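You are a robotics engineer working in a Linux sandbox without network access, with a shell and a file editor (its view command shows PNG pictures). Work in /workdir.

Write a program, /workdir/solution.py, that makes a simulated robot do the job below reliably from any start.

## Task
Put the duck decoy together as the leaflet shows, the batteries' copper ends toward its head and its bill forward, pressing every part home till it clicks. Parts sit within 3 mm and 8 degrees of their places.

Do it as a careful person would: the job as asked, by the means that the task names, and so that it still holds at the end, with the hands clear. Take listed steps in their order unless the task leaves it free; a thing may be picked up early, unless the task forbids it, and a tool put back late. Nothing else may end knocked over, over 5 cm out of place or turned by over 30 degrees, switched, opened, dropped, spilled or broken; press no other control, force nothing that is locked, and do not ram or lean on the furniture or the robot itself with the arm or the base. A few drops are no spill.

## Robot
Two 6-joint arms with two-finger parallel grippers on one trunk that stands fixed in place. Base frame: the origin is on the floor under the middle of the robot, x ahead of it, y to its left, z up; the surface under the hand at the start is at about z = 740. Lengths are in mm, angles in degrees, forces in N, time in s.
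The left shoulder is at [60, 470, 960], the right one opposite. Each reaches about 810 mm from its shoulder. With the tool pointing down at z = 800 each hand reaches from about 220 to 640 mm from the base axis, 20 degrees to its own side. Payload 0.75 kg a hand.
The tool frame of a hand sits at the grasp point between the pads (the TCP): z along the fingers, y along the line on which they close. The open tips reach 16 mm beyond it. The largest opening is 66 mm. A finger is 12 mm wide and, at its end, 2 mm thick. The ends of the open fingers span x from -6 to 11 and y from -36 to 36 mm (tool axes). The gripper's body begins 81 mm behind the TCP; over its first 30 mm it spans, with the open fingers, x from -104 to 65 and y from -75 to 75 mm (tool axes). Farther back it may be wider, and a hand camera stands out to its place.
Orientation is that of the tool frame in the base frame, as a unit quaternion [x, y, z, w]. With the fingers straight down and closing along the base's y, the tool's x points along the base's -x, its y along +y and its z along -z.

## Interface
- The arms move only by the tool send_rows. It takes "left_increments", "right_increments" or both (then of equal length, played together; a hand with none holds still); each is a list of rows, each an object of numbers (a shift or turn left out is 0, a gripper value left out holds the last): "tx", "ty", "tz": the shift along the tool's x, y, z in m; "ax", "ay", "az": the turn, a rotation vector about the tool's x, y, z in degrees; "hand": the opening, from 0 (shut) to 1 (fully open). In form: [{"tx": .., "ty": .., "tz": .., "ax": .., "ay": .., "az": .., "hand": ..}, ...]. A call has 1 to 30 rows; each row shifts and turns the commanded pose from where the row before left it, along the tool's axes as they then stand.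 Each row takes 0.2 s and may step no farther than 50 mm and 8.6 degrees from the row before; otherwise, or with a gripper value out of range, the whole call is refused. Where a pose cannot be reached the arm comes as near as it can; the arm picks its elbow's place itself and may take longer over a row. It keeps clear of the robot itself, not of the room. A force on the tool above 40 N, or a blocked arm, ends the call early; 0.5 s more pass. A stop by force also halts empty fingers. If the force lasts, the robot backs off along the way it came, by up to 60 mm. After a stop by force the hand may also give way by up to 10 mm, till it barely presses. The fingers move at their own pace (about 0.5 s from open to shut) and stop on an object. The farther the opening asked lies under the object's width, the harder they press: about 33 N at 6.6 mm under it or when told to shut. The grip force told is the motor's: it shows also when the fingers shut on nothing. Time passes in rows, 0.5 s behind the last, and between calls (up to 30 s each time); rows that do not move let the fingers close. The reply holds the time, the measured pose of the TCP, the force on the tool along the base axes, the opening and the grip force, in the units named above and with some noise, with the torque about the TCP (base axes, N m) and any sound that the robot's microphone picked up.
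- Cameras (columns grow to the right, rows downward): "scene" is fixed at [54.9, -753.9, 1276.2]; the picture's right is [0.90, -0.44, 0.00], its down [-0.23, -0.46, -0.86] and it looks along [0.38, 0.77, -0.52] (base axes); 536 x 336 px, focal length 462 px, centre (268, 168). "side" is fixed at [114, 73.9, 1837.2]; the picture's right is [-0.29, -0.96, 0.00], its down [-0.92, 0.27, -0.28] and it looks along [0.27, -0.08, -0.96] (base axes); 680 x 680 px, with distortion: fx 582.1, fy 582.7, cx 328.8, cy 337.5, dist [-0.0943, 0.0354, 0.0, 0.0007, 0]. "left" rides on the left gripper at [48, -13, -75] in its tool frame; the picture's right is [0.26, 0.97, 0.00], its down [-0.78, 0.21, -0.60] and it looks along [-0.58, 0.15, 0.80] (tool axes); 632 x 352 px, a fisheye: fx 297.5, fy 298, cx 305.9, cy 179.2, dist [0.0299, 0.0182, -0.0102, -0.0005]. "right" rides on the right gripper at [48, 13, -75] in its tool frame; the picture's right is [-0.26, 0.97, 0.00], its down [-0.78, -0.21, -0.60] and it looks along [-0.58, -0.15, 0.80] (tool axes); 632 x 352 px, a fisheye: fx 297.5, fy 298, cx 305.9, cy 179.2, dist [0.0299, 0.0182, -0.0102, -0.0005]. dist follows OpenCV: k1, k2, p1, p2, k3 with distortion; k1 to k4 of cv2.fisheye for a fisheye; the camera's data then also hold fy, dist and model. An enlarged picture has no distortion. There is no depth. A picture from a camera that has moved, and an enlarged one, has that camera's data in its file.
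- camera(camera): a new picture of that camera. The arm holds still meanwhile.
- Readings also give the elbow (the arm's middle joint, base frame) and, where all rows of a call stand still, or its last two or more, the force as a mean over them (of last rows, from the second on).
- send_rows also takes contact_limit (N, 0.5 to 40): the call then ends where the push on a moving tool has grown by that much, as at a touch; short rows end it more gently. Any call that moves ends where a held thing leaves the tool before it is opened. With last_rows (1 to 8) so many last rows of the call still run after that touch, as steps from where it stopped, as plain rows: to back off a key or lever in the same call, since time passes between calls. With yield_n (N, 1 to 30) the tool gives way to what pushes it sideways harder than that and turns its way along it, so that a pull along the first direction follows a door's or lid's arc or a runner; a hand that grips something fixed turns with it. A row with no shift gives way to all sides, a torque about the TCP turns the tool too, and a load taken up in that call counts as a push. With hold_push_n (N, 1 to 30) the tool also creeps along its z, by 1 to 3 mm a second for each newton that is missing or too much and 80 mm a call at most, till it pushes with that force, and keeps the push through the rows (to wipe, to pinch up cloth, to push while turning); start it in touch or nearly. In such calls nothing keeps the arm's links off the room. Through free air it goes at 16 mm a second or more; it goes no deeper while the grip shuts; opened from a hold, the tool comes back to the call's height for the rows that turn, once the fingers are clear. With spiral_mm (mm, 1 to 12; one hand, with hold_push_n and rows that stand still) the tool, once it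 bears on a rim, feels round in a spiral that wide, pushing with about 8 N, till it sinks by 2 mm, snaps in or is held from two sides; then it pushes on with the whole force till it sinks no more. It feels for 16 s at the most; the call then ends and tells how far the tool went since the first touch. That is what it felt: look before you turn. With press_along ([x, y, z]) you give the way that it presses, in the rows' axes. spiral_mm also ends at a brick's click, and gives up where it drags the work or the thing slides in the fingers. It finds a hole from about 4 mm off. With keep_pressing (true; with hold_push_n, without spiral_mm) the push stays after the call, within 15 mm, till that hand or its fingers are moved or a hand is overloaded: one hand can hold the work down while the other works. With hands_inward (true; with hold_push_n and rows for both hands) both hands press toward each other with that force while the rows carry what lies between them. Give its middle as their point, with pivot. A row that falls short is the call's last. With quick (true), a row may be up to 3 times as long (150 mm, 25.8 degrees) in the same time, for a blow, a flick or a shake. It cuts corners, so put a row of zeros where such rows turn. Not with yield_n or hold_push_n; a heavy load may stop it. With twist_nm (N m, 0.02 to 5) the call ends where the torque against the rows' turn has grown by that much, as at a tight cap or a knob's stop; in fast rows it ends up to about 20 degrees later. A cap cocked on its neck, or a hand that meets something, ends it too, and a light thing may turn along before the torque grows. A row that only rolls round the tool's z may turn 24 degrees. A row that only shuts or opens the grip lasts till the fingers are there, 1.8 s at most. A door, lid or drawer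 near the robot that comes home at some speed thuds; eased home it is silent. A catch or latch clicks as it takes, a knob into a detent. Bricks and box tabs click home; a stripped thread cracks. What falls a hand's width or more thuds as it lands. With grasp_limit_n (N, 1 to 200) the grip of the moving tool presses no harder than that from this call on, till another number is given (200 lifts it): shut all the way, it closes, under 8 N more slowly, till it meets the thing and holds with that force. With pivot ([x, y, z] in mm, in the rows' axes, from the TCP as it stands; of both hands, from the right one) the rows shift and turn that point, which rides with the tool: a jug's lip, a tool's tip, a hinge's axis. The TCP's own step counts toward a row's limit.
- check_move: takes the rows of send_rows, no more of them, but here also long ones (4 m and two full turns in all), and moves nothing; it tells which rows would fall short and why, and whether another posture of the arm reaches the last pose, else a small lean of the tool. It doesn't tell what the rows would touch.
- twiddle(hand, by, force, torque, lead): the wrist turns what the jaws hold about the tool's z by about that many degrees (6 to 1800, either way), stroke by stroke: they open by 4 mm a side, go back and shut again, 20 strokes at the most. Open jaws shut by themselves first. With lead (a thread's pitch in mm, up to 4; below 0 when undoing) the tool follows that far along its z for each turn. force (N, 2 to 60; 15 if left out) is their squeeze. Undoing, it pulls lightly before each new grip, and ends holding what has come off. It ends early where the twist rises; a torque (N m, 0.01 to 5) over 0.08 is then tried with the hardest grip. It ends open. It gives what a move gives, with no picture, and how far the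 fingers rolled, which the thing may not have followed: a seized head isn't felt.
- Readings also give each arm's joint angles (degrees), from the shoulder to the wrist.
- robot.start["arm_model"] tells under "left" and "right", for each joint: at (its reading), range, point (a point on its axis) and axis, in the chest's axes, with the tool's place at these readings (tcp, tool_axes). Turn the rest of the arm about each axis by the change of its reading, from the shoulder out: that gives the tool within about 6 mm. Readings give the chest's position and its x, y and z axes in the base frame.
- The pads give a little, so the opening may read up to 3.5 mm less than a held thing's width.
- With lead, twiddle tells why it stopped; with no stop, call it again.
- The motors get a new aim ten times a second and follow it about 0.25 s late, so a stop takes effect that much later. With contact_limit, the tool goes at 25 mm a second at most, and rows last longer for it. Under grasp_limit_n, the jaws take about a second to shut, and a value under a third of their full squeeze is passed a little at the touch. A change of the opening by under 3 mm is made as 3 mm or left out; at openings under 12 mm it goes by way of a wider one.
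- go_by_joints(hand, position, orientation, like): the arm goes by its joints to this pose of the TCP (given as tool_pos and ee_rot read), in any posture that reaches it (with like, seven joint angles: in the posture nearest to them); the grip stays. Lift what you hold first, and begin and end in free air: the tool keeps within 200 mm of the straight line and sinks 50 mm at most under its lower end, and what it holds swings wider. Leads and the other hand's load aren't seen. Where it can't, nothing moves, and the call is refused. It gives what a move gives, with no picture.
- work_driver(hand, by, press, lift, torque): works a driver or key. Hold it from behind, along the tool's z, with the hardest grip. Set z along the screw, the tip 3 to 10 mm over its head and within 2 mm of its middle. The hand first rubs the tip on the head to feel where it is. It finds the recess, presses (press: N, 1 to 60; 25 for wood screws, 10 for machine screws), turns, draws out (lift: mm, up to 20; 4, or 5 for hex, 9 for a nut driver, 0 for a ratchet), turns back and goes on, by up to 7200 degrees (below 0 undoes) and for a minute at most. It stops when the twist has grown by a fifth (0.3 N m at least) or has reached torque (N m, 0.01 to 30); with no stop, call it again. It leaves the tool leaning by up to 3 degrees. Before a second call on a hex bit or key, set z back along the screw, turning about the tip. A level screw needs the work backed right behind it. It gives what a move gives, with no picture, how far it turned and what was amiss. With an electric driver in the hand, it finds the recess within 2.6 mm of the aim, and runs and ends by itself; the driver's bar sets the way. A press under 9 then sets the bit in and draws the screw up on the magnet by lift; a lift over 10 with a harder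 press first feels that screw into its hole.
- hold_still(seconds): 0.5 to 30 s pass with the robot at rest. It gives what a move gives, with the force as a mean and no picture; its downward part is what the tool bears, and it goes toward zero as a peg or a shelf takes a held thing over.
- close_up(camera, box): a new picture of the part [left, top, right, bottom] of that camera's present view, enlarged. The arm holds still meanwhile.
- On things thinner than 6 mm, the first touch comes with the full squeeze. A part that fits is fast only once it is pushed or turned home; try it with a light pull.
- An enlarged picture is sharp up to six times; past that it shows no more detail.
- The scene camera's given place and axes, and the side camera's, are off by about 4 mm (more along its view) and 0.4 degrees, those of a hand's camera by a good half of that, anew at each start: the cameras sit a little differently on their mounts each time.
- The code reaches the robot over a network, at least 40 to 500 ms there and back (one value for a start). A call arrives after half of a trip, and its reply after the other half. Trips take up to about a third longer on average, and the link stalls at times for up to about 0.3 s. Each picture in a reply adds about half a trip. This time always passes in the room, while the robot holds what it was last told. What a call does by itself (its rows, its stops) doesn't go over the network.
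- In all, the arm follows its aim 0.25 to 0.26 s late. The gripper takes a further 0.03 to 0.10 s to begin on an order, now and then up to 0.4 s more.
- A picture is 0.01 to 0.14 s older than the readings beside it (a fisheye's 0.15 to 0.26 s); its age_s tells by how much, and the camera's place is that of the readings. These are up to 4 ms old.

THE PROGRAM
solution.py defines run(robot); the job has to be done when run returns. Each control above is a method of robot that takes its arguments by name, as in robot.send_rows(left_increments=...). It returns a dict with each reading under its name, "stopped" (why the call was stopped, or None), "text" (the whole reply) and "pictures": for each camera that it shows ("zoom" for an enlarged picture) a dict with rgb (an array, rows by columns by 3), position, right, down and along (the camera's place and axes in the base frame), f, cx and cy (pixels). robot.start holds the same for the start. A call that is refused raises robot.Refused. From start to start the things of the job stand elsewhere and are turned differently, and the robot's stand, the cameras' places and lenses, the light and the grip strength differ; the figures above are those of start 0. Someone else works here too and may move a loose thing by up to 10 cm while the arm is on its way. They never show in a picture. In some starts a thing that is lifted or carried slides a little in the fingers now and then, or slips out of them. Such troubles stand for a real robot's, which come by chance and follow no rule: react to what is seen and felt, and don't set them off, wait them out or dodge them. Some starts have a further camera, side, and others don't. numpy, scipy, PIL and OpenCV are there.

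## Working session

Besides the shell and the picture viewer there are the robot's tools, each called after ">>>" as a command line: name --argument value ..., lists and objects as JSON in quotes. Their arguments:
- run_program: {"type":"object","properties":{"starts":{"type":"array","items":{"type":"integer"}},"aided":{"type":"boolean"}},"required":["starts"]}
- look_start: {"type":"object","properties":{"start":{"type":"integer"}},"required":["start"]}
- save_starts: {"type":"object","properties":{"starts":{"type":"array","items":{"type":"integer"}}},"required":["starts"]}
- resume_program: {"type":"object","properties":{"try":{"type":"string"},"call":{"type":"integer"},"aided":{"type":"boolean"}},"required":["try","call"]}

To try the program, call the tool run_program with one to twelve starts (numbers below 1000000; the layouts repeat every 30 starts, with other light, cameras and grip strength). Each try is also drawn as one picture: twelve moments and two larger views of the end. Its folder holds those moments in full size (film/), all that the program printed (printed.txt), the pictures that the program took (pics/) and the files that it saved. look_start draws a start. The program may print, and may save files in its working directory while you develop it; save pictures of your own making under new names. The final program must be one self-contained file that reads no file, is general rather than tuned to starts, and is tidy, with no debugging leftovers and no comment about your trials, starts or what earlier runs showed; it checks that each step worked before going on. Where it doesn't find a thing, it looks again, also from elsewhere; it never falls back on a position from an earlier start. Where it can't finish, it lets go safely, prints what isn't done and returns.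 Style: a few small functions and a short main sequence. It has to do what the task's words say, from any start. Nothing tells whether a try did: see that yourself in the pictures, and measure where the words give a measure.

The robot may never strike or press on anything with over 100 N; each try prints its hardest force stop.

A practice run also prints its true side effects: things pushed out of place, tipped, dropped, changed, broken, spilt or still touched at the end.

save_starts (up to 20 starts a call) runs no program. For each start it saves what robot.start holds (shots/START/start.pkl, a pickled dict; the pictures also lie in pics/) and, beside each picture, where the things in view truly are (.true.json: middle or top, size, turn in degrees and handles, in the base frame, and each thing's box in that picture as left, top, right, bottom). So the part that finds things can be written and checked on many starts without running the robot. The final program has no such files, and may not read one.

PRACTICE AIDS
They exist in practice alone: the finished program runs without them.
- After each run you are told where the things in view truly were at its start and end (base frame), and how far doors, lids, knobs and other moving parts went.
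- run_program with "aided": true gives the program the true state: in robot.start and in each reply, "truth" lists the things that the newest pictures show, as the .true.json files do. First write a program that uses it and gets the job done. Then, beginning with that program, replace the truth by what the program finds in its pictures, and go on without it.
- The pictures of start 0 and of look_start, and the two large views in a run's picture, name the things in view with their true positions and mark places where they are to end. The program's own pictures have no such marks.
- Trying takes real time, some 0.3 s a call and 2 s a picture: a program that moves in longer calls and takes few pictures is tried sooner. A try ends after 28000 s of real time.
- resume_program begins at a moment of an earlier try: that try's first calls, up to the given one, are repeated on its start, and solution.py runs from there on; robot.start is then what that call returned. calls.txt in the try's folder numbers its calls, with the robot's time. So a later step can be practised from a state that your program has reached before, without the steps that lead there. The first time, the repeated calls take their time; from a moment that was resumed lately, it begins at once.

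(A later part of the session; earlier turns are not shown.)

```bash
cd /workdir/src; wc -l *.py; cat final.sh build.sh; cat i_handle.py
```

```text
   170 a_geometry.py
   157 b_vision.py
   110 c_models.py
   214 d_arm.py
    62 dev.py
   216 e_bench.py
    83 f_parts.py
   129 g_plan.py
   201 h_find.py
   361 i_handle.py
    56 j_main.py
     1 state.py
    25 x1.py
    10 x2.py
    13 x3.py
    14 x4.py
     7 x5.py
    14 x6.py
    55 x7.py
    13 x8.py
     7 x9.py
    73 xlib.py
  1991 total
#!/bin/bash
cd /workdir/src
cat [a-j]_*.py | grep -v '#dev$' > ../solution.py
python3 -c "import sys;sys.path.insert(0,'/workdir');import solution"; wc -l ../solution.py
#!/bin/bash
cd /workdir/src
cat [a-j]_*.py > ../w/core.py
cat ../w/core.py dev.py $@ > ../solution.py
python3 -c "import sys;sys.path.insert(0,'/workdir');import solution"


# ---------------------------------------------------------------- taking and fitting the parts

def look_again(bench, arm, part, place):
    """The part's pose from where the hand is now, or None if it is not about at that place."""
    shape, other = part.shape, bench.other(arm)
    covers = bench.things(part) + other.body(other.q, other.width)
    view = arm.look(carry(place.pose, shape.middle), shape.radius + 25, covers)
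    if other.held:
        match = best_fit(shape, [view], [place.pose] + search(shape, view, [place.pose], 6), [2] * 6, NEAR)
    else:
        span = 10 if place.mouth else 2
        guesses = [nudge(place.pose, np.r_[0, 0, 0, place.out * 6 * k]) for k in range(-span, span + 1)]
        guesses = [place.pose] + search(shape, view, guesses, 25, span, level=True)
        match = best_fit(shape, [view], guesses, np.r_[4, 4, 2, 3 + 3 * np.abs(place.out)])
    match = widen(shape, [view], place.pose, match)
    print('  look', part.name, gap(match.pose, place.pose), '%.2f' % match.share, match.count)  #dev
    return by_label(shape, [view], match.pose) if match.share > (.5 if other.held else .55) else None


def swings(tool, grip):
    """The poses that a held part takes as it swings between the pads."""
    return [tool @ turn(y=angle) @ grip for angle in range(-48, 49, 8)]


def look_in_hand(arm, sure=False):
    """Finds how the part sits in the fingers, where it may have slid; gives the view.

    With sure, its pose is known from before, and changes only for a clearly better one.
    """
    part, grip = arm.held
    if arm.empty:
        raise Trouble(f"the {part.name} slipped out of the fingers")
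    view = arm.look(arm.tool[:3, 3], 75)
    T, axes = by_label(part.shape, [view], arm.tool @ grip), arm.tool[:3, :3]
    grip = inv(arm.tool) @ T
    match = fit(part.shape, [view], T, [.3] * 6 if sure else [2, 1, 2, 3, 4, 3], (4, 3) if sure else NEAR, axes)
    guesses = [T] + search(part.shape, view, swings(arm.tool, grip), 12)
    slid = best_fit(part.shape, [view], guesses, [4, 1, 4, 2, 6, 2], NEAR, axes)
    print('  in hand', gap(inv(arm.tool) @ match.pose, grip), '%.2f' % match.share, match.count, 'slid', slid.count and gap(inv(arm.tool) @ slid.pose, grip), '%.2f' % slid.share, slid.count)  #dev
    match = widen(part.shape, [view], T, better(match, slid))
    arm.held = part, inv(arm.tool) @ (match.pose if match.share > .55 else T)
    return view


def opening(bench, part, arm, q, width):
    """How far the jaws can open round a part of this width, at these joint angles."""
    other = bench.other(arm)
    return width + max(play for play in (PLAY, 12, 16) if play == PLAY or bench.room(
        arm.points(q, width + play), part, besides=other.body(other.q, other.width)) > 3)


def reach_for(bench, part, arm, grasp, place):
    """Brings the hand to the part by a last look at it, and gives the part's pose.

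    Shut fingers, which come to press on a part in its seat, go on even if the look does not make it out.
    """
    giver = bench.other(bench.use(arm))
    arm.grip(grasp.width and opening(bench, part, arm, arm.joints(place.pose @ grasp.tool), grasp.width))
    bench.travel(arm, arm.joints(place.pose @ grasp.tool @ shift(z=-BACK)))
    seen = look_again(bench, arm, part, place)
    if seen is None and grasp.width:
        if part.place:
            part.forget(place.pose)
        raise Trouble(f"the {part.name} is not where it should be")
    seen = place.pose if seen is None else seen
    part.place, T = part.place and place._replace(pose=seen), seen @ grasp.tool
    if np.any(apart(T, place.pose @ grasp.tool) > [8, 12]) or arm.spare(T) < 0:
        giver.held = giver.held and (part, inv(giver.tool) @ seen)
        raise Trouble(f"the {part.name} is not as it was seen before")
    arm.settle(T @ shift(z=-18), T[:3, 2], 1.5)
    arm.straight(T, 9)
    print('  at grasp', gap(arm.tool, T), arm.force)  #dev
    return seen


def back_off(arm):
    """Draws the hand back, at first gently; fingers that have got stuck are opened wider."""
    start = arm.tool
    for _ in range(3):
        arm.straight(start @ shift(z=-9), 9)
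        print('     back', gap(inv(start) @ arm.tool, np.eye(4))[:3])  #dev
        if apart(arm.tool, start)[0] > 3:
            break
        arm.grip(arm.width + PLAY)
    arm.straight(start @ shift(z=-BACK))


def close_on(part, arm, grasp, seen):
    """Shuts the fingers on the part at this pose."""
    arm.grip(0)
    print('  width', arm.width, grasp.width, gap(arm.tool, seen @ grasp.tool), arm.force)  #dev
    if not max(grasp.width - 6, EMPTY) < arm.width < grasp.width + 5:
        arm.grip(grasp.width + PLAY)
        back_off(arm)
        if part.place and not part.place.mouth:
            part.forget(seen)
        raise Trouble(f"the fingers missed the {part.name}")
    off = gap(inv(arm.tool) @ seen @ grasp.tool, np.eye(4)) * [1, 0, 1, 0, 1, 0]
    arm.held, arm.clicked = (part, nudge(grasp.lean, off) @ inv(grasp.tool)), False
    part.firm, part.misses_at_grasp = grasp.firm, part.misses


def lift(arm):
    """Takes the held part out of its place."""
    part = arm.held[0]
    if part.place:
        place, part.place = part.place, None
        arm.straight(shift(*place.out * place.clear) @ arm.tool if place.clear else arm.tool @ shift(z=-BACK))


def let_go(bench, arm):
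    """Opens the hand as far as there is room, and draws it back."""
    part, arm.held = arm.held[0], None
    before = arm.tool  #dev
    arm.grip(opening(bench, part, arm, arm.q, arm.width + 1))
    print('     opened', gap(arm.tool, before)[:3])  #dev
    back_off(arm)


def take(bench, part, arm, grasp, place):
    """Takes the part up from where it lies."""
    close_on(part, arm, grasp, reach_for(bench, part, arm, grasp, place))
    lift(arm)
    look_in_hand(arm)


def hand_over(bench, part, arm, grasp, place):
    """Takes the part out of the other hand."""
    giver = bench.use(bench.other(arm))
    bench.travel(giver, giver.joints(place.pose @ inv(giver.held[1])))
    look_in_hand(giver)
    place = Place(giver.tool @ giver.held[1])
    if between_hands(hold_of(giver), grasp) < 1 or arm.spare(place.pose @ grasp.tool @ shift(z=-BACK)) < 0:
        raise Trouble(f"the {part.name} has slid in the fingers")
    close_on(part, arm, grasp, reach_for(bench, part, arm, grasp, place))
    let_go(bench, giver)
    bench.refresh()
    look_in_hand(arm)


def take_aim(bench, arm, place):
    """Finds how the held part stands over its seat, if possible in two views that show the duck with it."""
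    part, own = arm.held[0], look_in_hand(arm, True)
    shape, tool, hand = part.shape, arm.tool, arm.body(arm.q, arm.width)
    target, tied, loose = place.pose[:3, 3] + place.out * place.clear / 2, [], []
    (tied if tie(bench, own, arm.load()) else loose).append(own)
    for toward in np.array([(0, arm.side, 0), (-1, 0, 0), (1, 0, 0)]):
        view = len(tied) < 2 and (bench.view_of(target, 85, (170, 250), toward=toward)
                                  or bench.view_of(target, 85, (250, 420), toward=toward))
        if view:
            (tied if tie(bench, view, hand + arm.load()) else loose).insert(0, view)
            view.covers += hand
    views, T = sorted((tied + loose)[:2], key=lambda view: view is own), own.tool @ arm.held[1]
    near = best_fit(shape, views, [T] + search(shape, views[0], [T], 8), [2, 2, 2, 3, 3, 3], NEAR)
    swung = best_fit(shape, views, search(shape, views[0], swings(own.tool, arm.held[1]), 12), [4] * 6, NEAR)
    match = widen(shape, views, T, better(near, swung))
    print('  second', gap(match.pose, T), len(views), '%.2f' % match.share, match.count)  #dev
    arm.held = part, inv(tool) @ (match.pose if match.share > .5 else T)
    bench.use(arm)


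def press(arm, grip, place, limit):
    """Pushes a part into its seat harder and harder till it clicks, and then eases off.

    Bare fingers tend to slide off to a side, and so they also push against their drift.
    """
    start, aside = pose(place.pose[:3, :3], (arm.tool @ grip)[:3, 3]), np.zeros(3)

    def drift():
        way = gap(arm.tool @ grip, start)[:3]
        return way - place.out * (way @ place.out)

    def push(force):
        T = pose(start[:3, :3], (arm.tool @ grip)[:3, 3] - drift())
        return arm.lean(T @ inv(grip), T[:3, 3], force)

    for force in range(8, limit + 1, 6):
        aside = np.clip(aside - .8 * drift(), -.25 * force, .25 * force) * (not arm.held)
        if push(aside - force * place.out):
            return
        print('    press', '%.0f' % force, gap(arm.tool @ grip, place.pose), 'F', arm.force, arm.width, arm.clicked, aside)  #dev
        if arm.clicked or gap(arm.tool @ grip, place.pose)[:3] @ place.out < -7:
            break
    push(-place.out * (0 if arm.clicked else 4))


def poking(bench, part):
    """The best step for pressing the part home with the shut fingers."""
    steps = [step_at(bench, part, *hand, part.place) for hand in product(bench.arms, part.pokes)]
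    return min((step for step in steps if step.arm), key=lambda step: step.cost + step.grasp.risk, default=NO_STEP)


def poke(bench, part, arm, grasp, place):
    """Presses a part that lies in its seat home with the shut fingers, but not a head whose bill points aside."""
    print(' poke', arm.name, (place.pose @ grasp.tool)[:3, 2])  #dev
    arm.clicked = False
    seen = reach_for(bench, part, arm, grasp, place)
    if not arm.clicked and (part.shape is not HEAD or abs(gap(seen, bench.duck)[5]) < 4.5):
        press(arm, inv(arm.tool) @ seen, place._replace(pose=seen), 50)
    part.home |= arm.clicked
    back_off(arm)


def over(arm, place, height):
    """The tool's pose with the held part so far out of its seat."""
    return shift(*place.out * height) @ place.pose @ inv(arm.held[1])


def short_of(arm, place, aside=6):
    """How far the held part is out of its seat; endlessly far if it has gone past it on a side."""
    way = (arm.tool @ arm.held[1] - place.pose)[:3, 3]
    return way @ place.out if np.linalg.norm(np.cross(way, place.out)) < aside else np.inf


def sink(arm, place):
    """Lowers the held part into its seat, feeling for it if it catches; tells whether it is past the mouth."""
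    def inside():
        return arm.clicked or short_of(arm, place) < place.mouth - 3.5

    for depth in np.linspace(place.mouth - 6, -2.5, place.mouth // 6 + 1):
        arm.straight(over(arm, place, depth), 5)
        print('  in %.0f' % depth, gap(arm.tool, over(arm, place, depth)), 'F', arm.force, arm.width, arm.clicked)  #dev
        if arm.clicked or not inside():
            break
    for _ in range(0 if arm.held[0].shape is BATTERY else 2):  # a battery would tip
        if short_of(arm, place) < place.mouth + 3 and not inside():
            arm.feel(-place.out, 8)
            print('  felt', gap(arm.tool, over(arm, place, 0)), 'F', arm.force, arm.width, arm.clicked)  #dev
    return inside()


def thread(arm, place):
    """Feels a hub all the way onto its peg, where it would jam if just pushed; tells whether it is on."""
    height = place.mouth - 6
    for _ in range(4):
        arm.straight(over(arm, place, height), 5)
        print('  in %.0f' % height, gap(arm.tool, over(arm, place, height)), 'F', arm.force, arm.width, arm.clicked)  #dev
        arm.feel(-place.out, 8)
        print('  felt', gap(arm.tool, over(arm, place, 0)), 'F', arm.force, arm.width, arm.clicked)  #dev
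        height = short_of(arm, place, 10)
        if arm.clicked or not 2.5 < height < place.clear:
            break
    return arm.clicked or abs(height) < 6


def insert(bench, part, arm, place):
    """Puts the held part into its seat and presses it home."""
    bench.travel(bench.use(arm), arm.joints(over(arm, place, place.clear)))
    take_aim(bench, arm, place)
    if part.shape is BATTERY:  # its gap is tight: each time it has caught, the aim changes a little along it
        place = place._replace(pose=place.pose @ shift(x=(0, -1.5, 1, -2.5)[(part.misses - part.misses_at_grasp) % 4]))
    seated = over(arm, place, 0)
    if arm.spare(seated) < 0 or bench.room(arm.points(arm.joints(seated), arm.width)) < -1.5:
        raise Trouble(f"the {part.name} has slid in the fingers")
    arm.settle(over(arm, place, place.mouth + 4), place.out, 1.)
    print('  above', gap(arm.tool, over(arm, place, place.mouth + 4)), 'F', arm.force)  #dev
    part.place = place
    if (thread if part.shape is WING else sink)(arm, place) and not arm.clicked:
        press(arm, arm.held[1], place, 20 if poking(bench, part).arm else 44 if part.pokes else 32)
        slide = max(-short_of(arm, place, np.inf), 0)
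        arm.held = part, inv(arm.tool) @ shift(*place.out * slide) @ arm.tool @ arm.held[1]
    if not (arm.clicked or part.pokes and short_of(arm, place) < min(place.mouth - 3.5, 9)):
        raise Trouble(f"the {part.name} caught on its way in")
    leave(bench, part, arm)


def leave(bench, part, arm):
    """Lets go of a part in its seat; if it has not clicked yet, presses it from above."""
    part.place, part.home = part.place._replace(pose=arm.tool @ arm.held[1]), arm.clicked
    let_go(bench, arm)
    part.home = arm.clicked
    step = NO_STEP if part.home else poking(bench, part)
    if step.arm:
        poke(bench, part, *step[1:])
    if not part.home:
        raise Trouble(f"the {part.name} has not clicked")


def secure(bench):
    """If a fitted part has been heard coming loose, presses them all once more till it clicks again."""
    fitted = [part for part in bench.parts if part.home]
    for part in fitted:
        if sum(arm.clicks for arm in bench.arms) < len(fitted) and part.pokes:
            step = poking(bench, part)
            print('SECURE', part.name)  #dev
            if step.arm:
                poke(bench, part, *step[1:])


def set_down(bench, arm):
    """Lays what the hand holds on a free part of the table, as flat as the grasp allows."""
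    part, grip = arm.held
    skin = carry(grip, part.shape.skin())
    for height, _ in product((26, 40, 120), range(2000)):
        x, y, yaw, heading, slant = bench.random.uniform([-130, -380, 0, 0, 0], [90, 380, 360, 360, 90])
        T = bench.duck @ shift(x, y) @ turn(z=heading) @ turn(y=180 - slant) @ turn(z=yaw)
        T = shift(z=bench.table + 2 - carry(T, skin)[:, 2].min()) @ T
        stops = np.array([shift(z=BACK) @ T, T, T @ shift(z=-BACK)])
        if carry(T @ grip, part.shape.middle)[2] > bench.table + height or arm.spare(stops).min() <= 5:
            continue
        points = np.vstack([carry(T, skin)] + [arm.points(q, arm.width + PLAY) for q in arm.joints(stops)])
        raised = np.maximum(points, [-np.inf, -np.inf, bench.table + 15])
        if points[:, 2].min() > bench.table + 1 and bench.room(raised) > 14:
            bench.travel(bench.use(arm), arm.joints(stops[0]))
            arm.straight(T, 9)
            break
    lose(bench, arm)


def lose(bench, arm):
    """Opens the hand; where its part lies then has to be seen."""
    arm.held[0].forget(arm.tool)
    let_go(bench, arm)


def recover(bench, part):
    """Gets the hands free after a step that went wrong."""
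    bench.refresh()
    for arm in bench.arms:
        if arm.held and arm.empty:
            lose(bench, arm)
        elif arm.held and arm.clicked:
            leave(bench, part, arm)
        elif arm.held:
            lift(arm)
        elif bench.clearance(arm, arm.q) < bench.clearance(arm, arm.joints(arm.tool @ shift(z=-BACK)), 8):
            back_off(arm)


def advance(bench, part):
    """Does the next step on the part's way to its seat; if the present grasp leads nowhere, lays the part down."""
    holder = next((arm for arm in bench.arms if arm.held), None)
    if not (holder or part.place or find_again(bench, part)):
        raise GiveUp(f"the {part.name} is not in sight")
    hopeless = holder and part.misses > part.misses_at_grasp + 3
    steps = not hopeless and (plan(bench, part) or plan(bench, part, 1) or part.misses and plan(bench, part, 3))
    if steps:
        print(part.name, '%.0f' % bench.cost, 'held' * bool(holder), ' '.join('%s%d%s' % (s.arm.name[0].upper(), s.grasp.width, np.round(s.place.pose @ s.grasp.tool, 1)[:3, 2]) for s in steps), steps[0].place.pose[:3, 3])  #dev
        if len(steps) == 1:
            insert(bench, part, holder, steps[0].place)
        else:
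            (hand_over if holder else take)(bench, part, *steps[0][1:])
    elif holder:
        set_down(bench, holder)
    else:
        part.forget(part.place.pose)
        raise Trouble(f"no hand can take the {part.name} from where it seems to lie")


def install(bench, part):
    """Works on the part, step by step, till it is home."""
    save_state(bench, 's%d' % bench.parts.index(part))  #dev
    for _ in range(40):
        attempt(bench, recover, bench, part)
        if part.home:
            look_again(bench, next(arm for arm in bench.arms if arm.q[0] > -25), part, seat_of(bench, part))  #dev
            return
        part.misses += not attempt(bench, advance, bench, part)
    raise GiveUp(f"the {part.name} does not go home")
```

```bash
cd /workdir/src; cat j_main.py e_bench.py
```

```text
# ---------------------------------------------------------------- the job

def attempt(bench, step, *args, tries=1):
    """Runs a step till it gets through without trouble; tells whether it did."""
    for _ in range(tries):
        try:
            step(*args)
            return True
        except (Trouble, bench.robot.Refused) as trouble:
            print(trouble)
    return False


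def get_bearings(bench):
    """Finds the duck, learns the arms' errors on it, and finds the leaflet and the parts."""
    if not attempt(bench, bench.find_duck, tries=3):
        raise GiveUp("the duck's body is not found")
    for arm in bench.arms:
        if not attempt(bench, bench.learn_arm, arm, tries=3):
            raise GiveUp(f"the {arm.name} arm cannot be calibrated")
    print('duck', gap(bench.duck, np.eye(4)), bench.misfit.max(), bench.arms[0].error, bench.arms[1].error)  #dev
    attempt(bench, find_leaflet, bench, tries=3)
    attempt(bench, survey, bench, bench.parts, tries=3)
    show(bench)  #dev


def clear_hands(bench):
    """Lays down what is still held, and takes both arms away."""
    for arm in bench.arms:
        if arm.held:
            lift(arm)
            set_down(bench, arm)
    for arm in bench.arms:
        bench.park(arm)


def all_parts():
    """In the leaflet's order."""
    return [battery(41.4, .08), battery(-11.5), receiver(), hatch(), head(), wing(1), wing(-1)]


def run(robot):
    bench = Bench(robot, all_parts())
    BENCH[:] = [bench]  #dev
    try:
        get_bearings(bench)
        for part in bench.parts:
            install(bench, part)
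            attempt(bench, secure, bench, tries=3)
    except GiveUp as reason:
        print(reason)
    attempt(bench, clear_hands, bench, tries=3)
    missing = [part.name for part in bench.parts if not part.home]
    print("Not fitted: " + ", ".join(missing) if missing else "The decoy is put together.")


# ---------------------------------------------------------------- the bench: where things are, and the free ways

def strides(stops):
    """Joint angles close together along a way through these stops."""
    legs = [np.linspace(a, b, int(np.max(np.abs(b - a) / STRIDE)) + 2)[1:] for a, b in zip(stops, stops[1:])]
    return np.vstack([stops[0], *legs])


class Bench:
    """The two arms, and what they have found of the duck, the leaflet and the parts."""

    def __init__(self, robot, parts):
        self.robot, self.arms = robot, [Arm(robot, "right"), Arm(robot, "left")]
        self.duck, self.leaflet, self.parts, self.sightings = None, None, parts, []
        self.random = np.random.default_rng(0)

    @property
    def table(self):
        return self.duck[2, 3] + TABLE

    def other(self, arm):
        return self.arms[arm is self.arms[0]]

    def refresh(self):
        reply = self.robot.hold_still(seconds=.5)
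        for arm in self.arms:
            arm.note(reply)

    def things(self, *but):
        """Shapes and poses of what has been found on the bench."""
        return ([(shape, T) for shape, T in ((DUCK, self.duck), (LEAFLET, self.leaflet)) if T is not None]
                + [(part.shape, part.place.pose) for part in self.parts if part.place and part not in but])

    def room(self, points, *but, limit=30., besides=()):
        """How near the points come to anything, up to limit."""
        if self.duck is None:
            return min(limit, points[:, 2].min() - RIM - 135)
        limit, zones = min(limit, points[:, 2].min() - self.table), [(FIXTURES, self.duck), (STAND, np.eye(4))]
        if self.leaflet is None:
            zones += [(LEAFLET, self.duck @ shift(145, y, TABLE)) for y in (-90, 90)]
        for shape, T in [*self.things(*but), *zones, *besides]:
            limit = shape.distance(T, points, limit)
        return limit

    def clearance(self, arm, q, limit=30.):
        """How near the arm, with what it holds, comes to anything, the other arm included."""
        points, other = arm.points(q, arm.width), self.other(arm)
        if arm.held:
            points = np.r_[points, carry(arm.forward(q) @ arm.held[1], arm.held[0].shape.skin())]
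        return self.room(points, limit=limit, besides=other.body(other.q, other.width) + other.load())

    def passage(self, arm, goal, margin):
        """A test of whether a way's stops keep this far from things; near the arm and the goal, less will do."""
        ends = [(arm.forward(q)[:3, 3], self.clearance(arm, q, margin + 5) - 2) for q in (arm.q, goal)]

        def free(q):
            near_ends = [room + margin / 125 * np.linalg.norm(arm.forward(q)[:3, 3] - at) for at, room in ends]
            return self.clearance(arm, q, margin) >= min(margin, *near_ends)

        return lambda *stops: all(free(q) for q in self.random.permutation(strides(stops)))

    def free_way(self, arm, goal):
        """The stops on a free way to these joint angles; random ways grow from both its ends till two meet."""
        passable, trees = self.passage(arm, goal, 25), ([[arm.q]], [[goal]])
        if passable(arm.q, goal):
            return [goal]
        for count in range(1500):
            mine, others = trees[count % 2], trees[1 - count % 2]
            way = mine[int(len(mine) * self.random.uniform() ** 2)]
            back, rise, wobble = self.random.uniform(0, [60, 150, min(count / 20, 3)])
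            T = shift(z=rise) @ arm.forward(way[-1]) @ shift(z=-back)
            T = nudge(T, self.random.normal(0, wobble, 6) * [15, 15, 15, 5, 5, 5])
            stop = arm.joints(T)
            if arm.spare(T) > 0 and passable(way[-1], stop):
                mine.append(way + [stop])
                for other in others[0], others[-1]:
                    if passable(stop, other[-1]):
                        return (mine[-1] + other[::-1])[::1 - count % 2 * 2][1:]
        raise Trouble(f"there is no free way for the {arm.name} arm")

    def hazard(self, points):
        """How readily a part that slips at these points would bounce off the table; the duck's back flings it far."""
        x, y, z = carry(inv(self.duck), points).T
        scatter = np.maximum(z - TABLE, 1) * (.25 + .45 * np.exp(-(x / 180) ** 4 - (y / 75) ** 4))
        return np.exp(-np.maximum(np.minimum(x + 190, y + 470), 0) / scatter) + scatter / 1000

    def careful(self, arm, stops):
        """Bends a way, bit by bit, till the held part goes well inside the table's edges and just over the things."""
        passable, middle = self.passage(arm, stops[-1], 33), carry(arm.held[1], arm.held[0].shape.middle)

        def risk(postures):
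            points = np.array([carry(arm.forward(q), middle) for q in postures])
            harm = self.hazard(points) + np.maximum(self.table + 75 - points[:, 2], 0) / 200
            return harm[1:] @ np.linalg.norm(np.diff(points, axis=0), axis=1) + len(points) / 10

        way = strides([arm.q, *stops])
        for _ in range(400):
            a, b = np.sort(self.random.choice(len(way), 2, replace=False))
            T = arm.forward(self.random.dirichlet([1, 1]) @ [(way[a] + way[b]) / 2, way[(a + b) // 2]])
            T = nudge(T, self.random.normal(0, b - a, 6) * [2, 2, 2, .3, .3, .3])
            bend = way[a], arm.joints(T), way[b]
            if arm.spare(T) > 0 and risk(strides(bend)) < risk(way[a:b + 1]) - .2 and passable(*bend):
                way = np.r_[way[:a], strides(bend), way[b + 1:]]
        return way[1:]

    def travel(self, arm, goal):
        arm.anchor(arm.aim)
        stops = self.free_way(arm, goal)
        arm.move(self.careful(arm, stops) if arm.held else stops, 45)

    def park(self, arm):
        if arm.q[0] > -25:
            self.travel(arm, np.array([-35, -20, 105, 0, 95, 0.]))

    def use(self, arm):
        """Gets the other arm out of this one's way, unless it holds a part."""
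        if not self.other(arm).held:
            self.park(self.other(arm))
        return arm

    def viewpoints(self, arm, target, distances, slant=50, room=45, count=60):
        """Joint angles from which the arm's camera sees the target past its fingers."""
        found, ray, other = [], arm.mount[:3, :3] @ unit(np.array([0, -.33, 1])), self.other(arm)
        busy = other.body(other.q, other.width) if other.held else []
        screens = [(shape, T, target + 20 * UP) for shape, T in self.things()[:2]]
        screens += [(shape, T, target) for shape, T in busy + [(STAND, np.eye(4))]]
        for _ in range(3000):
            lean = turn(z=self.random.uniform(-180, 180)) @ turn(y=180 - slant * self.random.uniform() ** .5)
            camera = shift(*target) @ lean @ turn(z=self.random.uniform(-180, 180))
            camera = camera @ shift(z=-self.random.uniform(*distances))
            tool = camera @ turn(*np.degrees(np.cross(ray, [0, 0, 1]))) @ shift(*-arm.mount[:3, 3])
            if (arm.spare(tool) > 5
                    and self.room(arm.points(arm.joints(tool), WIDEST), limit=room, besides=busy + other.load()) >= room
                    and not any(shape.hides(T, camera[:3, 3], [point])[0] for shape, T, point in screens)):
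                found.append(arm.joints(tool))
            if len(found) == count:
                break
        return found

    def view_from(self, arm, q, target, radius, covers=()):
        self.travel(self.use(arm), q)
        return arm.look(target, radius, covers)

    def view_of(self, target, radius, distances, but=(), toward=np.zeros(3)):
        """A view of the target from a posture near the present one, if possible from the side toward; or None."""
        for slant, arm in product((55 if toward.any() else 25, 60), self.arms[::1 if target[1] < 0 else -1]):
            spots = not arm.held and self.viewpoints(arm, target, distances, slant, 35, 12)
            if spots:
                eyes = unit(np.array([(arm.forward(q) @ arm.mount)[:3, 3] for q in spots]) - target)
                cost = np.abs(spots - arm.q) @ [1, 1, 1, .5, .5, .3] - 400 * eyes @ toward
                return self.view_from(arm, spots[cost.argmin()], target, radius, self.things(*but))
        return None

    def find_duck(self):
        """Looks over the bench until the body's bay shows."""
        guesses = [shift(x, y, RIM) @ turn(z=yaw)
                   for x, y, yaw in product((380, 450, 520), range(-320, 401, 60), range(-9, 10, 3))]
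        for y, arm in product((0, -200, 200, 0, -350, 350), self.arms):
            target = np.array([450, y, RIM])
            spots = y * arm.side < 150 and self.viewpoints(arm, target, (350, 430), 35, count=15)
            if spots:
                view = self.view_from(arm, min(spots, key=lambda q: np.abs(q - arm.q).sum()), target, 260)
                shown = [T for T in guesses if view.shows(T[None, :3, 3])[0]]
                match = best_fit(DUCK, [view], search(DUCK, view, shown, 70, 8), [20, 20, 20, 5, 5, 5])
                print('  first', arm.name, y, '%.2f' % match.share, match.count)  #dev
                if match.share > .78 and match.count > 170:
                    self.duck = shift(*match.pose[:2, 3], RIM)
                    self.sightings = [(arm, view.read, view.inward @ match.pose)]
                    return self.calibrate()
        raise Trouble("the duck's body is not in sight")

    def sight_duck(self, view):
        """Finds the duck in a view and learns from it."""
        axis = self.duck[:3, 3] - view.eye
        guesses = [nudge(self.duck, np.r_[axis * k, unit(axis) * a]) for k in (0, -.06, .06) for a in range(-9, 10, 3)]
        found = [self.duck] + search(DUCK, view, guesses, np.linalg.norm(axis) / 3.5, 6)
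        match = best_fit(DUCK, [view], found, [10, 10, 10, 4, 4, 4])
        print('  sight', view.arm.name, '%.2f' % match.share, match.count)  #dev
        if match.share > .72:
            self.sightings.append((view.arm, view.read, view.inward @ match.pose))
            self.calibrate()

    def calibrate(self):
        """Fits the duck's pose and both arms' errors to all sightings of the duck."""
        usual = np.tile([.6, .6, .6, 2, 2, 3, 2, 2, 2, .25, .25, .25], 2)

        def misfit(x):
            duck, errors = shift(*x[:3]) @ turn(z=x[3]), dict(zip(self.arms, x[4:].reshape(2, 12)))
            each = [gap(arm.sight_line(read, errors[arm])[1] @ T, duck) for arm, read, T in self.sightings]
            return np.r_[np.ravel(each / np.repeat([.4, .25], 3)), (x[2] - RIM) / 2, x[4:] / usual]

        x = np.r_[self.duck[:3, 3], gap(self.duck, np.eye(4))[5], self.arms[0].error, self.arms[1].error]
        x = least_squares(misfit, x, loss="soft_l1", f_scale=2, max_nfev=20).x
        self.duck, self.arms[0].error, self.arms[1].error = shift(*x[:3]) @ turn(z=x[3]), x[4:16], x[16:]
        off = np.abs(misfit(x)[:6 * len(self.sightings)]).reshape(-1, 6).max(1)
        self.misfit = off  #dev
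        if len(off) > 5 and off.max() > 6:
            print('  dropped', off)  #dev
            del self.sightings[off.argmax()]
            self.calibrate()

    def learn_arm(self, arm):
        """Views the duck from postures as unlike as may be, which shows the arm's errors."""
        chosen, target = [arm.q], carry(self.duck, (15, 0, 0))
        for count, distances, slant in ((7, (190, 330), 50), (3, (190, 330), 50), (5, (300, 450), 65)):
            spots = self.viewpoints(arm, target, distances, slant, count=120)
            for _ in range(count if spots else 0):
                unlike = [np.linalg.norm((chosen - q) * [3, 2, 2, 1, 2, .5], axis=1).min() for q in spots]
                chosen.append(spots[np.argmax(unlike)])
            for q in sorted(chosen[-count:] if spots else [], key=lambda q: q[3]):
                self.sight_duck(self.view_from(arm, q, target, 110))
            if sum(seer is arm for seer, _, _ in self.sightings) >= 7:
                return
        raise Trouble(f"the {arm.name} hand's camera does not make out the duck")
```

```bash
cd /workdir/src; cat d_arm.py b_vision.py
```

```text
# ---------------------------------------------------------------- the arms

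LOWEST, HIGHEST = np.array([-120, -90, 14, -172, 12, -172]), np.array([130, 69, 160, 172, 123, 172])
UPPER_ARM, LOWER_ARM, HAND = np.array([59.55, 0, 300]), 300., 199.75
SWING = np.array([6, 4, 6, 10, 10, 10])  # what the joints can follow in one row
STRIDE = np.array([2, 2, 2, 4, 4, 6])  # between the postures at which a way is checked
FINE = np.array([.05, .05, .07, .12, .12, .3])  # the least move that is worth making
STIFFNESS = np.array([4, 6, 5, 1.6, 2.2, 1.6])  # N m a degree
WIDEST, EMPTY, PACE = 66., 1., 15  # the jaws open, and shut on nothing; mm a row in free air near things


def about_y(angle):
    c, s = np.cos(np.radians(angle)), np.sin(np.radians(angle))
    return np.array([[c, 0, s], [0, 1, 0], [-s, 0, c]])


def about_z(angle):
    c, s = np.cos(np.radians(angle)), np.sin(np.radians(angle))
    return np.array([[c, -s, 0], [s, c, 0], [0, 0, 1]])


class Arm:
    """One arm. Its joint angles q are the true ones: the readings plus the errors found by calibration."""

    def __init__(self, robot, name):
        self.robot, self.name, self.side = robot, name, 1 if name == "right" else -1
        self.shoulder = np.array([60, -470 * self.side, 960.])
        self.error = np.zeros(12)  # of the six joints, then the nudge of the camera on its mount
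        self.trim = np.zeros((2, 6))  # what the commands lack for joints that move down, and up
        self.held = None  # a part and its pose in the tool frame
        self.clicked = False  # whether a part was last heard going home
        self.clicks = 0  # the parts heard going home, less those heard coming out
        self.note(robot.hold_still(seconds=1.5))
        self.aim, self.lens = self.read, robot.camera(camera=name)["pictures"][name]
        self.mount = inv(self.forward(self.read)) @ camera_pose(self.lens)

    q = property(lambda self: self.read + self.error[:6])
    tool = property(lambda self: self.forward(self.q))

    def links(self, q):
        """The poses of the forearm, at the elbow, and of the tool."""
        R = about_z(self.side * q[0]) @ about_y(q[1])
        forearm = pose(R @ about_y(q[2]), self.shoulder + R @ UPPER_ARM)
        R = forearm[:3, :3] @ about_z(self.side * q[3]) @ about_y(q[4]) @ about_z(self.side * q[5])
        return forearm, pose(R, forearm[:3, 3] + LOWER_ARM * forearm[:3, 2] + HAND * R[:, 2])

    def forward(self, q):
        return self.links(q)[1]

    def sight_line(self, read, error):
        """True poses of the tool and the camera at these joint readings, given the arm's errors."""
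        tool = self.forward(read + error[:6])
        return tool, tool @ nudge(self.mount, error[6:])

    def body(self, q, width):
        """Shapes and poses of the forearm and the hand."""
        return list(zip((FOREARM, hand_shape(round(width))), self.links(q)))

    def load(self):
        """The same for what the hand holds, if anything."""
        return [(self.held[0].shape, self.tool @ self.held[1])] if self.held else []

    def points(self, q, width):
        forearm, tool = self.links(q)
        return np.r_[carry(forearm, FOREARM.skin(22.)), carry(tool, hand_points(round(width)))]

    def joints(self, T):
        """The joint angles for a tool pose, or for an array of them."""
        x, y, z = np.moveaxis(T[..., :3, 3] - HAND * T[..., :3, 2] - self.shoulder, -1, 0)
        upper, kink = np.linalg.norm(UPPER_ARM), np.arctan2(UPPER_ARM[0], UPPER_ARM[2])
        cosine = (x * x + y * y + z * z - upper ** 2 - LOWER_ARM ** 2) / (2 * upper * LOWER_ARM)
        pan, bend = np.arctan2(y, x), np.arccos(np.clip(cosine, -1, 1))
        lean = np.arctan2(np.hypot(x, y), z) - np.arctan2(np.sin(bend), upper / LOWER_ARM + np.cos(bend))
        x, y, z = np.moveaxis(T[..., :3, :3], (-2, -1), (0, 1))
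        x, y = np.cos(pan) * x + np.sin(pan) * y, np.cos(pan) * y - np.sin(pan) * x
        x, z = np.cos(lean + bend) * x - np.sin(lean + bend) * z, np.cos(lean + bend) * z + np.sin(lean + bend) * x
        wrist = np.arctan2(y[2], x[2]), np.arccos(np.clip(z[2], -1, 1)), np.arctan2(z[1], -z[0])
        q = np.degrees(np.stack([pan, lean - kink, bend + kink, *wrist], axis=-1))
        return q * [self.side, 1, 1, self.side, 1, self.side]

    def spare(self, T):
        """How far the joints are from their limits at a tool pose; below 0 it is out of reach."""
        q = self.joints(T) - self.error[:6]
        return np.minimum((q - LOWEST) / [1, 1, 2.5, 1, 1, 1], HIGHEST - q).min(-1)

    def note(self, reply):
        """Takes in a reply's readings."""
        def reading(what):
            return reply[f"{self.name}_{what}"]
        self.read = self.joints(pose(Rotation.from_quat(reading("ee_rot")).as_matrix(), reading("tool_pos")))
        self.width, self.force, self.angles = reading("grip_width"), np.array(reading("force")), reading("joint angles")
        self.empty = self.width < EMPTY or reading("grip_force") < 5

    def hear(self, reply):
        """Takes in a move's reply, and listens for a part going home or coming out."""
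        self.note(reply)
        for sound in re.findall("snap|click|pop", str(reply.get("heard"))):
            self.clicked = sound != "pop"
            self.clicks += 1 if self.clicked else -1

    def anchor(self, aim):
        """Sets the robot's commanded pose, which stops and pressing shift in unknown ways, by joint angles."""
        T = self.forward(aim)
        if self.spare(self.forward(aim + self.error[:6])) > 0:
            with suppress(self.robot.Refused):
                self.hear(self.robot.go_by_joints(hand=self.name, position=T[:3, 3].tolist(), like=self.angles,
                                                  orientation=Rotation.from_matrix(T[:3, :3]).as_quat().tolist()))
                self.aim = aim

    def play(self, rows, **how):
        """Plays rows; gives the reason if they were stopped."""
        for k in range(0, len(rows), 30):
            reply = self.robot.send_rows(**{self.name + "_increments": rows[k:k + 30]}, **how)
            self.hear(reply)
            if reply["stopped"] or how:
                self.aim = self.read
                self.anchor(self.command(self.q, 0))
                return reply["stopped"]
        return None

    def send(self, rows):
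        stopped = self.play(rows)
        if stopped:
            raise Trouble(f"the {self.name} arm was stopped: {stopped}")

    def feel(self, way, force):
        """Presses along a way, feels round for the hole, and pushes on into it with this force."""
        along = way @ self.forward(self.read)[:3, :3]
        self.play([{}] * 3, hold_push_n=force, spiral_mm=4, press_along=along.tolist())

    def rows(self, aim, step):
        """The rows that take the commanded joint angles to these. They are rounded as the robot would round them."""
        n, excess = int(np.max(np.abs(aim - self.aim) / SWING)) + 1, 2
        while excess > 1:
            poses = [self.forward(q) for q in np.linspace(self.aim, aim, n + 1)]
            excess = np.max(np.array([apart(A, B) for A, B in zip(poses, poses[1:])]) / [step, min(8, step / 4)])
            n = max(n + 1, int(n * excess))
        rows, at = [], poses[0]
        for T in poses[1:]:
            move = gap(inv(at) @ T, np.eye(4))
            move = np.r_[move[:3].round(1), move[3:].round(2)]
            rows.append(dict(zip(("tx", "ty", "tz", "ax", "ay", "az"), np.r_[move[:3] / 1000, move[3:]].tolist())))
            at = at @ nudge(np.eye(4), move)
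        self.aim = self.joints(at)
        return rows

    def command(self, q, way):
        """The command that holds the joints at q, ahead of their sag and of the friction of those that move a way."""
        elbow, wrist = carry(self.links(q)[0], [(0, 0, 0), (0, 0, LOWER_ARM)]) - self.shoulder
        load = (np.hypot(*elbow[:2]) * .6 + np.hypot(*wrist[:2])) / 72
        sag, friction = np.array([[0, .2 + .16 * load, .25, 0, 0, 0], [.15, .2 + .12 * load, .38, .15, .2, .15]])
        return q - self.error[:6] - sag + way * friction + (self.trim[0] * (1 - way) + self.trim[1] * (1 + way)) / 2

    def move(self, path, step):
        """Moves through these joint angles; at the pace for free air it learns from what it misses."""
        rows, last, way = [], self.q, np.zeros(6)
        for q in path:
            moving = np.abs(q - last) > FINE
            turned, way = np.any(moving & (np.sign(q - last) != way)), np.where(moving, np.sign(q - last), way)
            rows += self.rows(self.command(last, way * .9), 30) if turned and step < 20 else []
            rows += self.rows(self.command(q, way), step)
            last = np.where(moving, q, last)
        self.send(rows + [{}])
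        if step == PACE:
            self.trim = np.clip(self.trim + .6 * np.clip(path[-1] - self.q, -.4, .4) * [way < 0, way > 0], -.6, .6)

    def line(self, T):
        """Joint angles along the straight way to T; what the hand holds turns about its own origin."""
        grip = self.held[1] if self.held else np.eye(4)
        start, way = self.tool @ grip, gap(T @ grip, self.tool @ grip)
        n = int(np.max(apart(T, self.tool) / [10, 4])) + 1
        poses = np.array([nudge(start, way * k / n) @ inv(grip) for k in range(n + 1)])
        if self.spare(poses[1:]).min() < -4 or np.abs(np.diff(self.joints(poses), axis=0)).max() > 25:
            raise Trouble(f"the {self.name} arm cannot go straight on from here")
        return np.clip(self.joints(poses[1:]), LOWEST - 1 + self.error[:6], HIGHEST + 1 + self.error[:6])

    def straight(self, T, step=PACE):
        self.move(self.line(T), step)

    def settle(self, T, along, tolerance):
        """Goes straight to T through free air, and works off what friction has left; along one way it matters less."""
        for count in range(5):
            self.straight(T)
            miss = gap(self.tool, T)
            print('     settle', miss[:3], self.trim[:, :3].round(2).tolist())  #dev
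            if np.linalg.norm(np.r_[miss[:3] - .7 * along * (along @ miss[:3]), miss[3:] / 2]) < tolerance:
                return
            if count and np.linalg.norm(miss[:3]) > 8:
                raise Trouble(f"something is in the {self.name} hand's way")

    def lean(self, T, point, force):
        """Pushes on a point with this force, by leading the soft joints' command past the pose T."""
        q, at = self.joints(T), carry(inv(T), point)
        slopes = [(carry(self.forward(q + d / 100), at) - point) * 100 for d in np.eye(6)]
        way = np.clip((self.joints(shift(*unit(force) * 2) @ T) - q) / FINE, -1, 1)
        lead = np.degrees(slopes @ force) / 1000 / STIFFNESS
        return self.play(self.rows(self.command(q, way) + lead, 8) + [{}])

    def grip(self, width):
        self.send([{"hand": min(width / WIDEST, 1.)}, {}])

    def look(self, point, radius, covers=()):
        """A view of the ball round a point."""
        X = carry(inv(self.tool @ self.mount), point)
        off = np.arctan2(np.hypot(*X[:2]), X[2])
        centre = unit(X[:2]) * off * (1 + .04 * off ** 2) * self.lens["f"] + [self.lens["cx"], self.lens["cy"]]
        size, half = self.lens["rgb"].shape[1::-1], np.arctan(radius / np.linalg.norm(X)) * self.lens["f"]
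        centre = np.clip(centre, 0, size)
        corners = np.clip([centre - half, centre + half], 0, size).astype(int)
        picture = self.robot.close_up(camera=self.name, box=corners.ravel().tolist())["pictures"]["zoom"]
        self.read = self.joints(camera_pose(picture) @ inv(self.mount))
        return View(picture, self, covers)


# ---------------------------------------------------------------- seeing

NEAR, WIDE = (12, 8, 4, 3), (16, 12, 8, 4, 3)  # how many pixels off an edge is looked for, round by round


def camera_pose(picture):
    u, _, v = np.linalg.svd(np.c_[picture["right"], picture["down"], picture["along"]])
    return pose(u @ v, picture["position"])


class View:
    """An enlarged picture of a hand's camera, with the things that may cover others in it."""

    def __init__(self, picture, arm, covers=()):
        self.arm, self.read, self.covers = arm, arm.read, list(covers)
        self.f, self.centre = picture["f"], np.array([picture["cx"], picture["cy"]]) - .5
        self.image, self.fingers = np.sqrt(np.float32(picture["rgb"]) + 10), finger_shape(round(arm.width))
        self.place()

    def place(self, correction=np.eye(4)):
        """Sets where the picture was taken from."""
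        self.tool, self.camera = correction @ self.arm.sight_line(self.read, self.arm.error)
        self.eye, self.inward = self.camera[:3, 3], inv(self.camera)

    def pixels(self, points):
        X = carry(self.inward, points)
        return X[..., :2] / np.maximum(X[..., 2:], 5) * self.f + self.centre

    def rays(self, pixels):
        xy = (np.asarray(pixels) - self.centre) / self.f
        return unit(np.concatenate([xy, np.ones_like(xy[..., :1])], axis=-1)) @ self.camera[:3, :3].T

    def shows(self, points):
        """Which points are in the picture, and not covered."""
        u = self.pixels(points)
        seen = np.all((u > 3) & (u < np.array(self.image.shape[1::-1]) - 4), axis=1)
        for shape, T in self.covers + [(self.fingers, self.tool)]:
            seen[seen] = ~shape.hides(T, self.eye, points[seen], -1.)
        return seen & (carry(self.inward, points)[:, 2] > 15)

    def colours(self, points):
        """The logarithms of red, green and blue at a grid of points."""
        return np.log(cv2.remap(self.image, np.float32(self.pixels(points)), None, cv2.INTER_LINEAR) + 1)

    def crossings(self, u, normal, tint, reach):
        """Places and strengths of the colour steps met within reach pixels along each normal."""
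        t = np.arange(-reach - 4, reach + 5)[:, None]
        strips = [np.float32(u[:, None] + s * normal[:, None, ::-1] * [1, -1] + t * normal[:, None])
                  for s in (-1.5, 0, 1.5)]
        colour = np.mean([cv2.remap(self.image, m, None, cv2.INTER_LINEAR, None, cv2.BORDER_REPLICATE)
                          for m in strips], axis=0)
        fall = -gaussian_filter1d(colour, 1., axis=1, order=1)[:, 3:-3]
        any_change = 1 - np.linalg.norm(tint, axis=1, keepdims=True)
        fall = (fall * tint[:, None]).sum(2) + np.linalg.norm(fall, axis=2) * any_change
        a, b, c = fall[:, :-2], fall[:, 1:-1], fall[:, 2:]
        peak = (b > a) & (b >= c) & (b > .06)
        at = np.arange(-reach, reach + 1) + np.where(peak, .5 * (a - c) / np.minimum(a - 2 * b + c, -1e-6), 0)
        return at, np.where(peak, b / (np.abs(b) + .25), 0)


class Match(namedtuple("Match", "pose share least count", defaults=(0., 0., 0))):
    """A fitted pose, the share of its edge points that show (least: in the worst direction), and their number."""
    score = property(lambda self: (self.share - .5) * self.count)


def fit(shape, views, guess, spread, reaches=(16, 8, 4, 3), axes=np.eye(3)):
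    """Draws the shape's edges onto those in the views.

    spread says how far the guess may be off, in mm along and degrees about the axes.
    """
    T, scaled = guess, np.kron(np.eye(2), axes) / spread
    prior = scaled @ scaled.T
    for reach in reaches:
        rows = []
        for view in views:
            X, normal, tint = shape.edges(view, T)
            if len(X):
                u = view.pixels(carry(T, X))
                slope = [((view.pixels(carry(nudge(T, d), X)) - u) * normal).sum(1) * 100 for d in np.eye(6) / 100]
                grain = np.maximum(1, view.f / np.linalg.norm(carry(T, X) - view.eye, axis=1) / 4)[:, None]
                at, strength = view.crossings(u, normal, tint, 2 * reach + 2)
                rows.append((np.transpose(slope) / grain, at / grain, strength, normal))
        if not rows:
            return Match(guess)
        J, at, strength, normal = (np.vstack(column) for column in zip(*rows))
        step, each = np.zeros(6), np.arange(len(J))
        for blur in np.geomspace(reach * .7, max(.9, reach * .2), 6):
            likely = strength * np.exp(-.5 * ((at - (J @ step)[:, None]) / blur) ** 2)
            weight, aim = likely.max(1) / max(blur, 1.5) ** 2, at[each, likely.argmax(1)]
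            step = np.linalg.solve(J.T @ (J * weight[:, None]) + prior, J.T @ (weight * aim) - prior @ gap(T, guess))
        T = nudge(T, step)
    met = likely.max(1) > .15
    shares = eigvalsh(normal[met].T @ normal[met], normal.T @ normal + np.eye(2))
    return Match(T, met.mean(), shares[0], len(J))


def best_fit(shape, views, guesses, *how):
    return max((fit(shape, views, T, *how) for T in guesses), key=lambda m: m.score, default=Match(None))


def search(shape, view, guesses, radius, keep=3, level=False):
    """Slides each guess over the picture by up to radius mm; gives the poses that match best.

    They are swung about the camera, or with level shifted at their height.
    """
    if not guesses:
        return []
    scale = view.f / np.linalg.norm(carry(guesses[len(guesses) // 2], shape.middle) - view.eye)
    coarse = int(np.clip(shape.radius * scale / 12, 2, 6))
    blur, n, found = max(1., coarse * .35), int(radius * scale / coarse) + 1, []
    smooth = cv2.GaussianBlur(view.image, (0, 0), blur)
    gx, gy = (cv2.Sobel(smooth, -1, *d, scale=blur / 8) for d in ((1, 0), (0, 1)))
    energy = np.sum(gx * gx + gy * gy, axis=2) + .03

    @lru_cache(None)
    def response(sector, tint):
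        fall = -cv2.addWeighted(gx, np.cos(sector * np.pi / 8), gy, np.sin(sector * np.pi / 8), 0)
        along = np.linalg.norm(fall, axis=2)
        along = np.clip(3 * fall @ np.float32(tint), 0, along) if any(tint) else along
        match = cv2.dilate((along ** 2 / energy) ** 2, np.ones((coarse + 1, coarse + 1)))[::coarse, ::coarse]
        return np.pad(match - match.mean(), n + 1)

    for T in guesses:
        X, normal, tint = shape.edges(view, T, 2. * coarse)
        if len(X) >= 8:
            cells = np.rint(view.pixels(carry(T, X)) / coarse).astype(int) + 1
            sectors = np.rint(np.arctan2(normal[:, 1], normal[:, 0]) * 8 / np.pi).astype(int) % 16
            score = sum(response(s, tuple(t))[y:y + 2 * n + 1, x:x + 2 * n + 1]
                        for (x, y), s, t in zip(cells, sectors, tint)) / len(X)
            slide = (np.array(np.unravel_index(score.argmax(), score.shape)[::-1]) - n) * coarse
            middle = carry(T, shape.middle)
            was, now = view.rays(view.pixels(middle) + [[0, 0], slide])
            swing = shift(*view.eye) @ turn(*np.degrees(np.cross(was, now))) @ shift(*-view.eye)
            move = shift(*(now / now[2] - was / was[2]) * (middle - view.eye)[2]) if level else swing
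            found.append((score.max(), move @ T))
    return [T for _, T in sorted(found, key=lambda f: -f[0])[:keep]]


def better(match, other):
    """The other match if it is clearly better; the farther it is turned, the more clearly."""
    if other.share < .6:
        return match
    margin = max(10, .08 * match.count) * (1 + apart(match.pose, other.pose)[1] / 30)
    return other if other.score > match.score + margin else match


def widen(shape, views, T, match):
    """The match found near T; if that is poor, one that is turned and shifted well away from T may replace it."""
    if match.share > .8:
        return match
    scatter, middle = np.random.default_rng(0).normal(0, [4, 4, 4, 15, 15, 15], (120, 6)), shift(*shape.middle)
    guesses = search(shape, views[0], [nudge(T @ middle, d) @ inv(middle) for d in scatter], 20, 8)
    other = best_fit(shape, views, guesses, [5, 5, 5, 10, 10, 10], WIDE)
    print('   wide', other.count and gap(other.pose, T), '%.2f' % other.share, other.count, better(match, other) is other)  #dev
    return better(match, other) if other.share > min(.7, match.share + .15) else match
```

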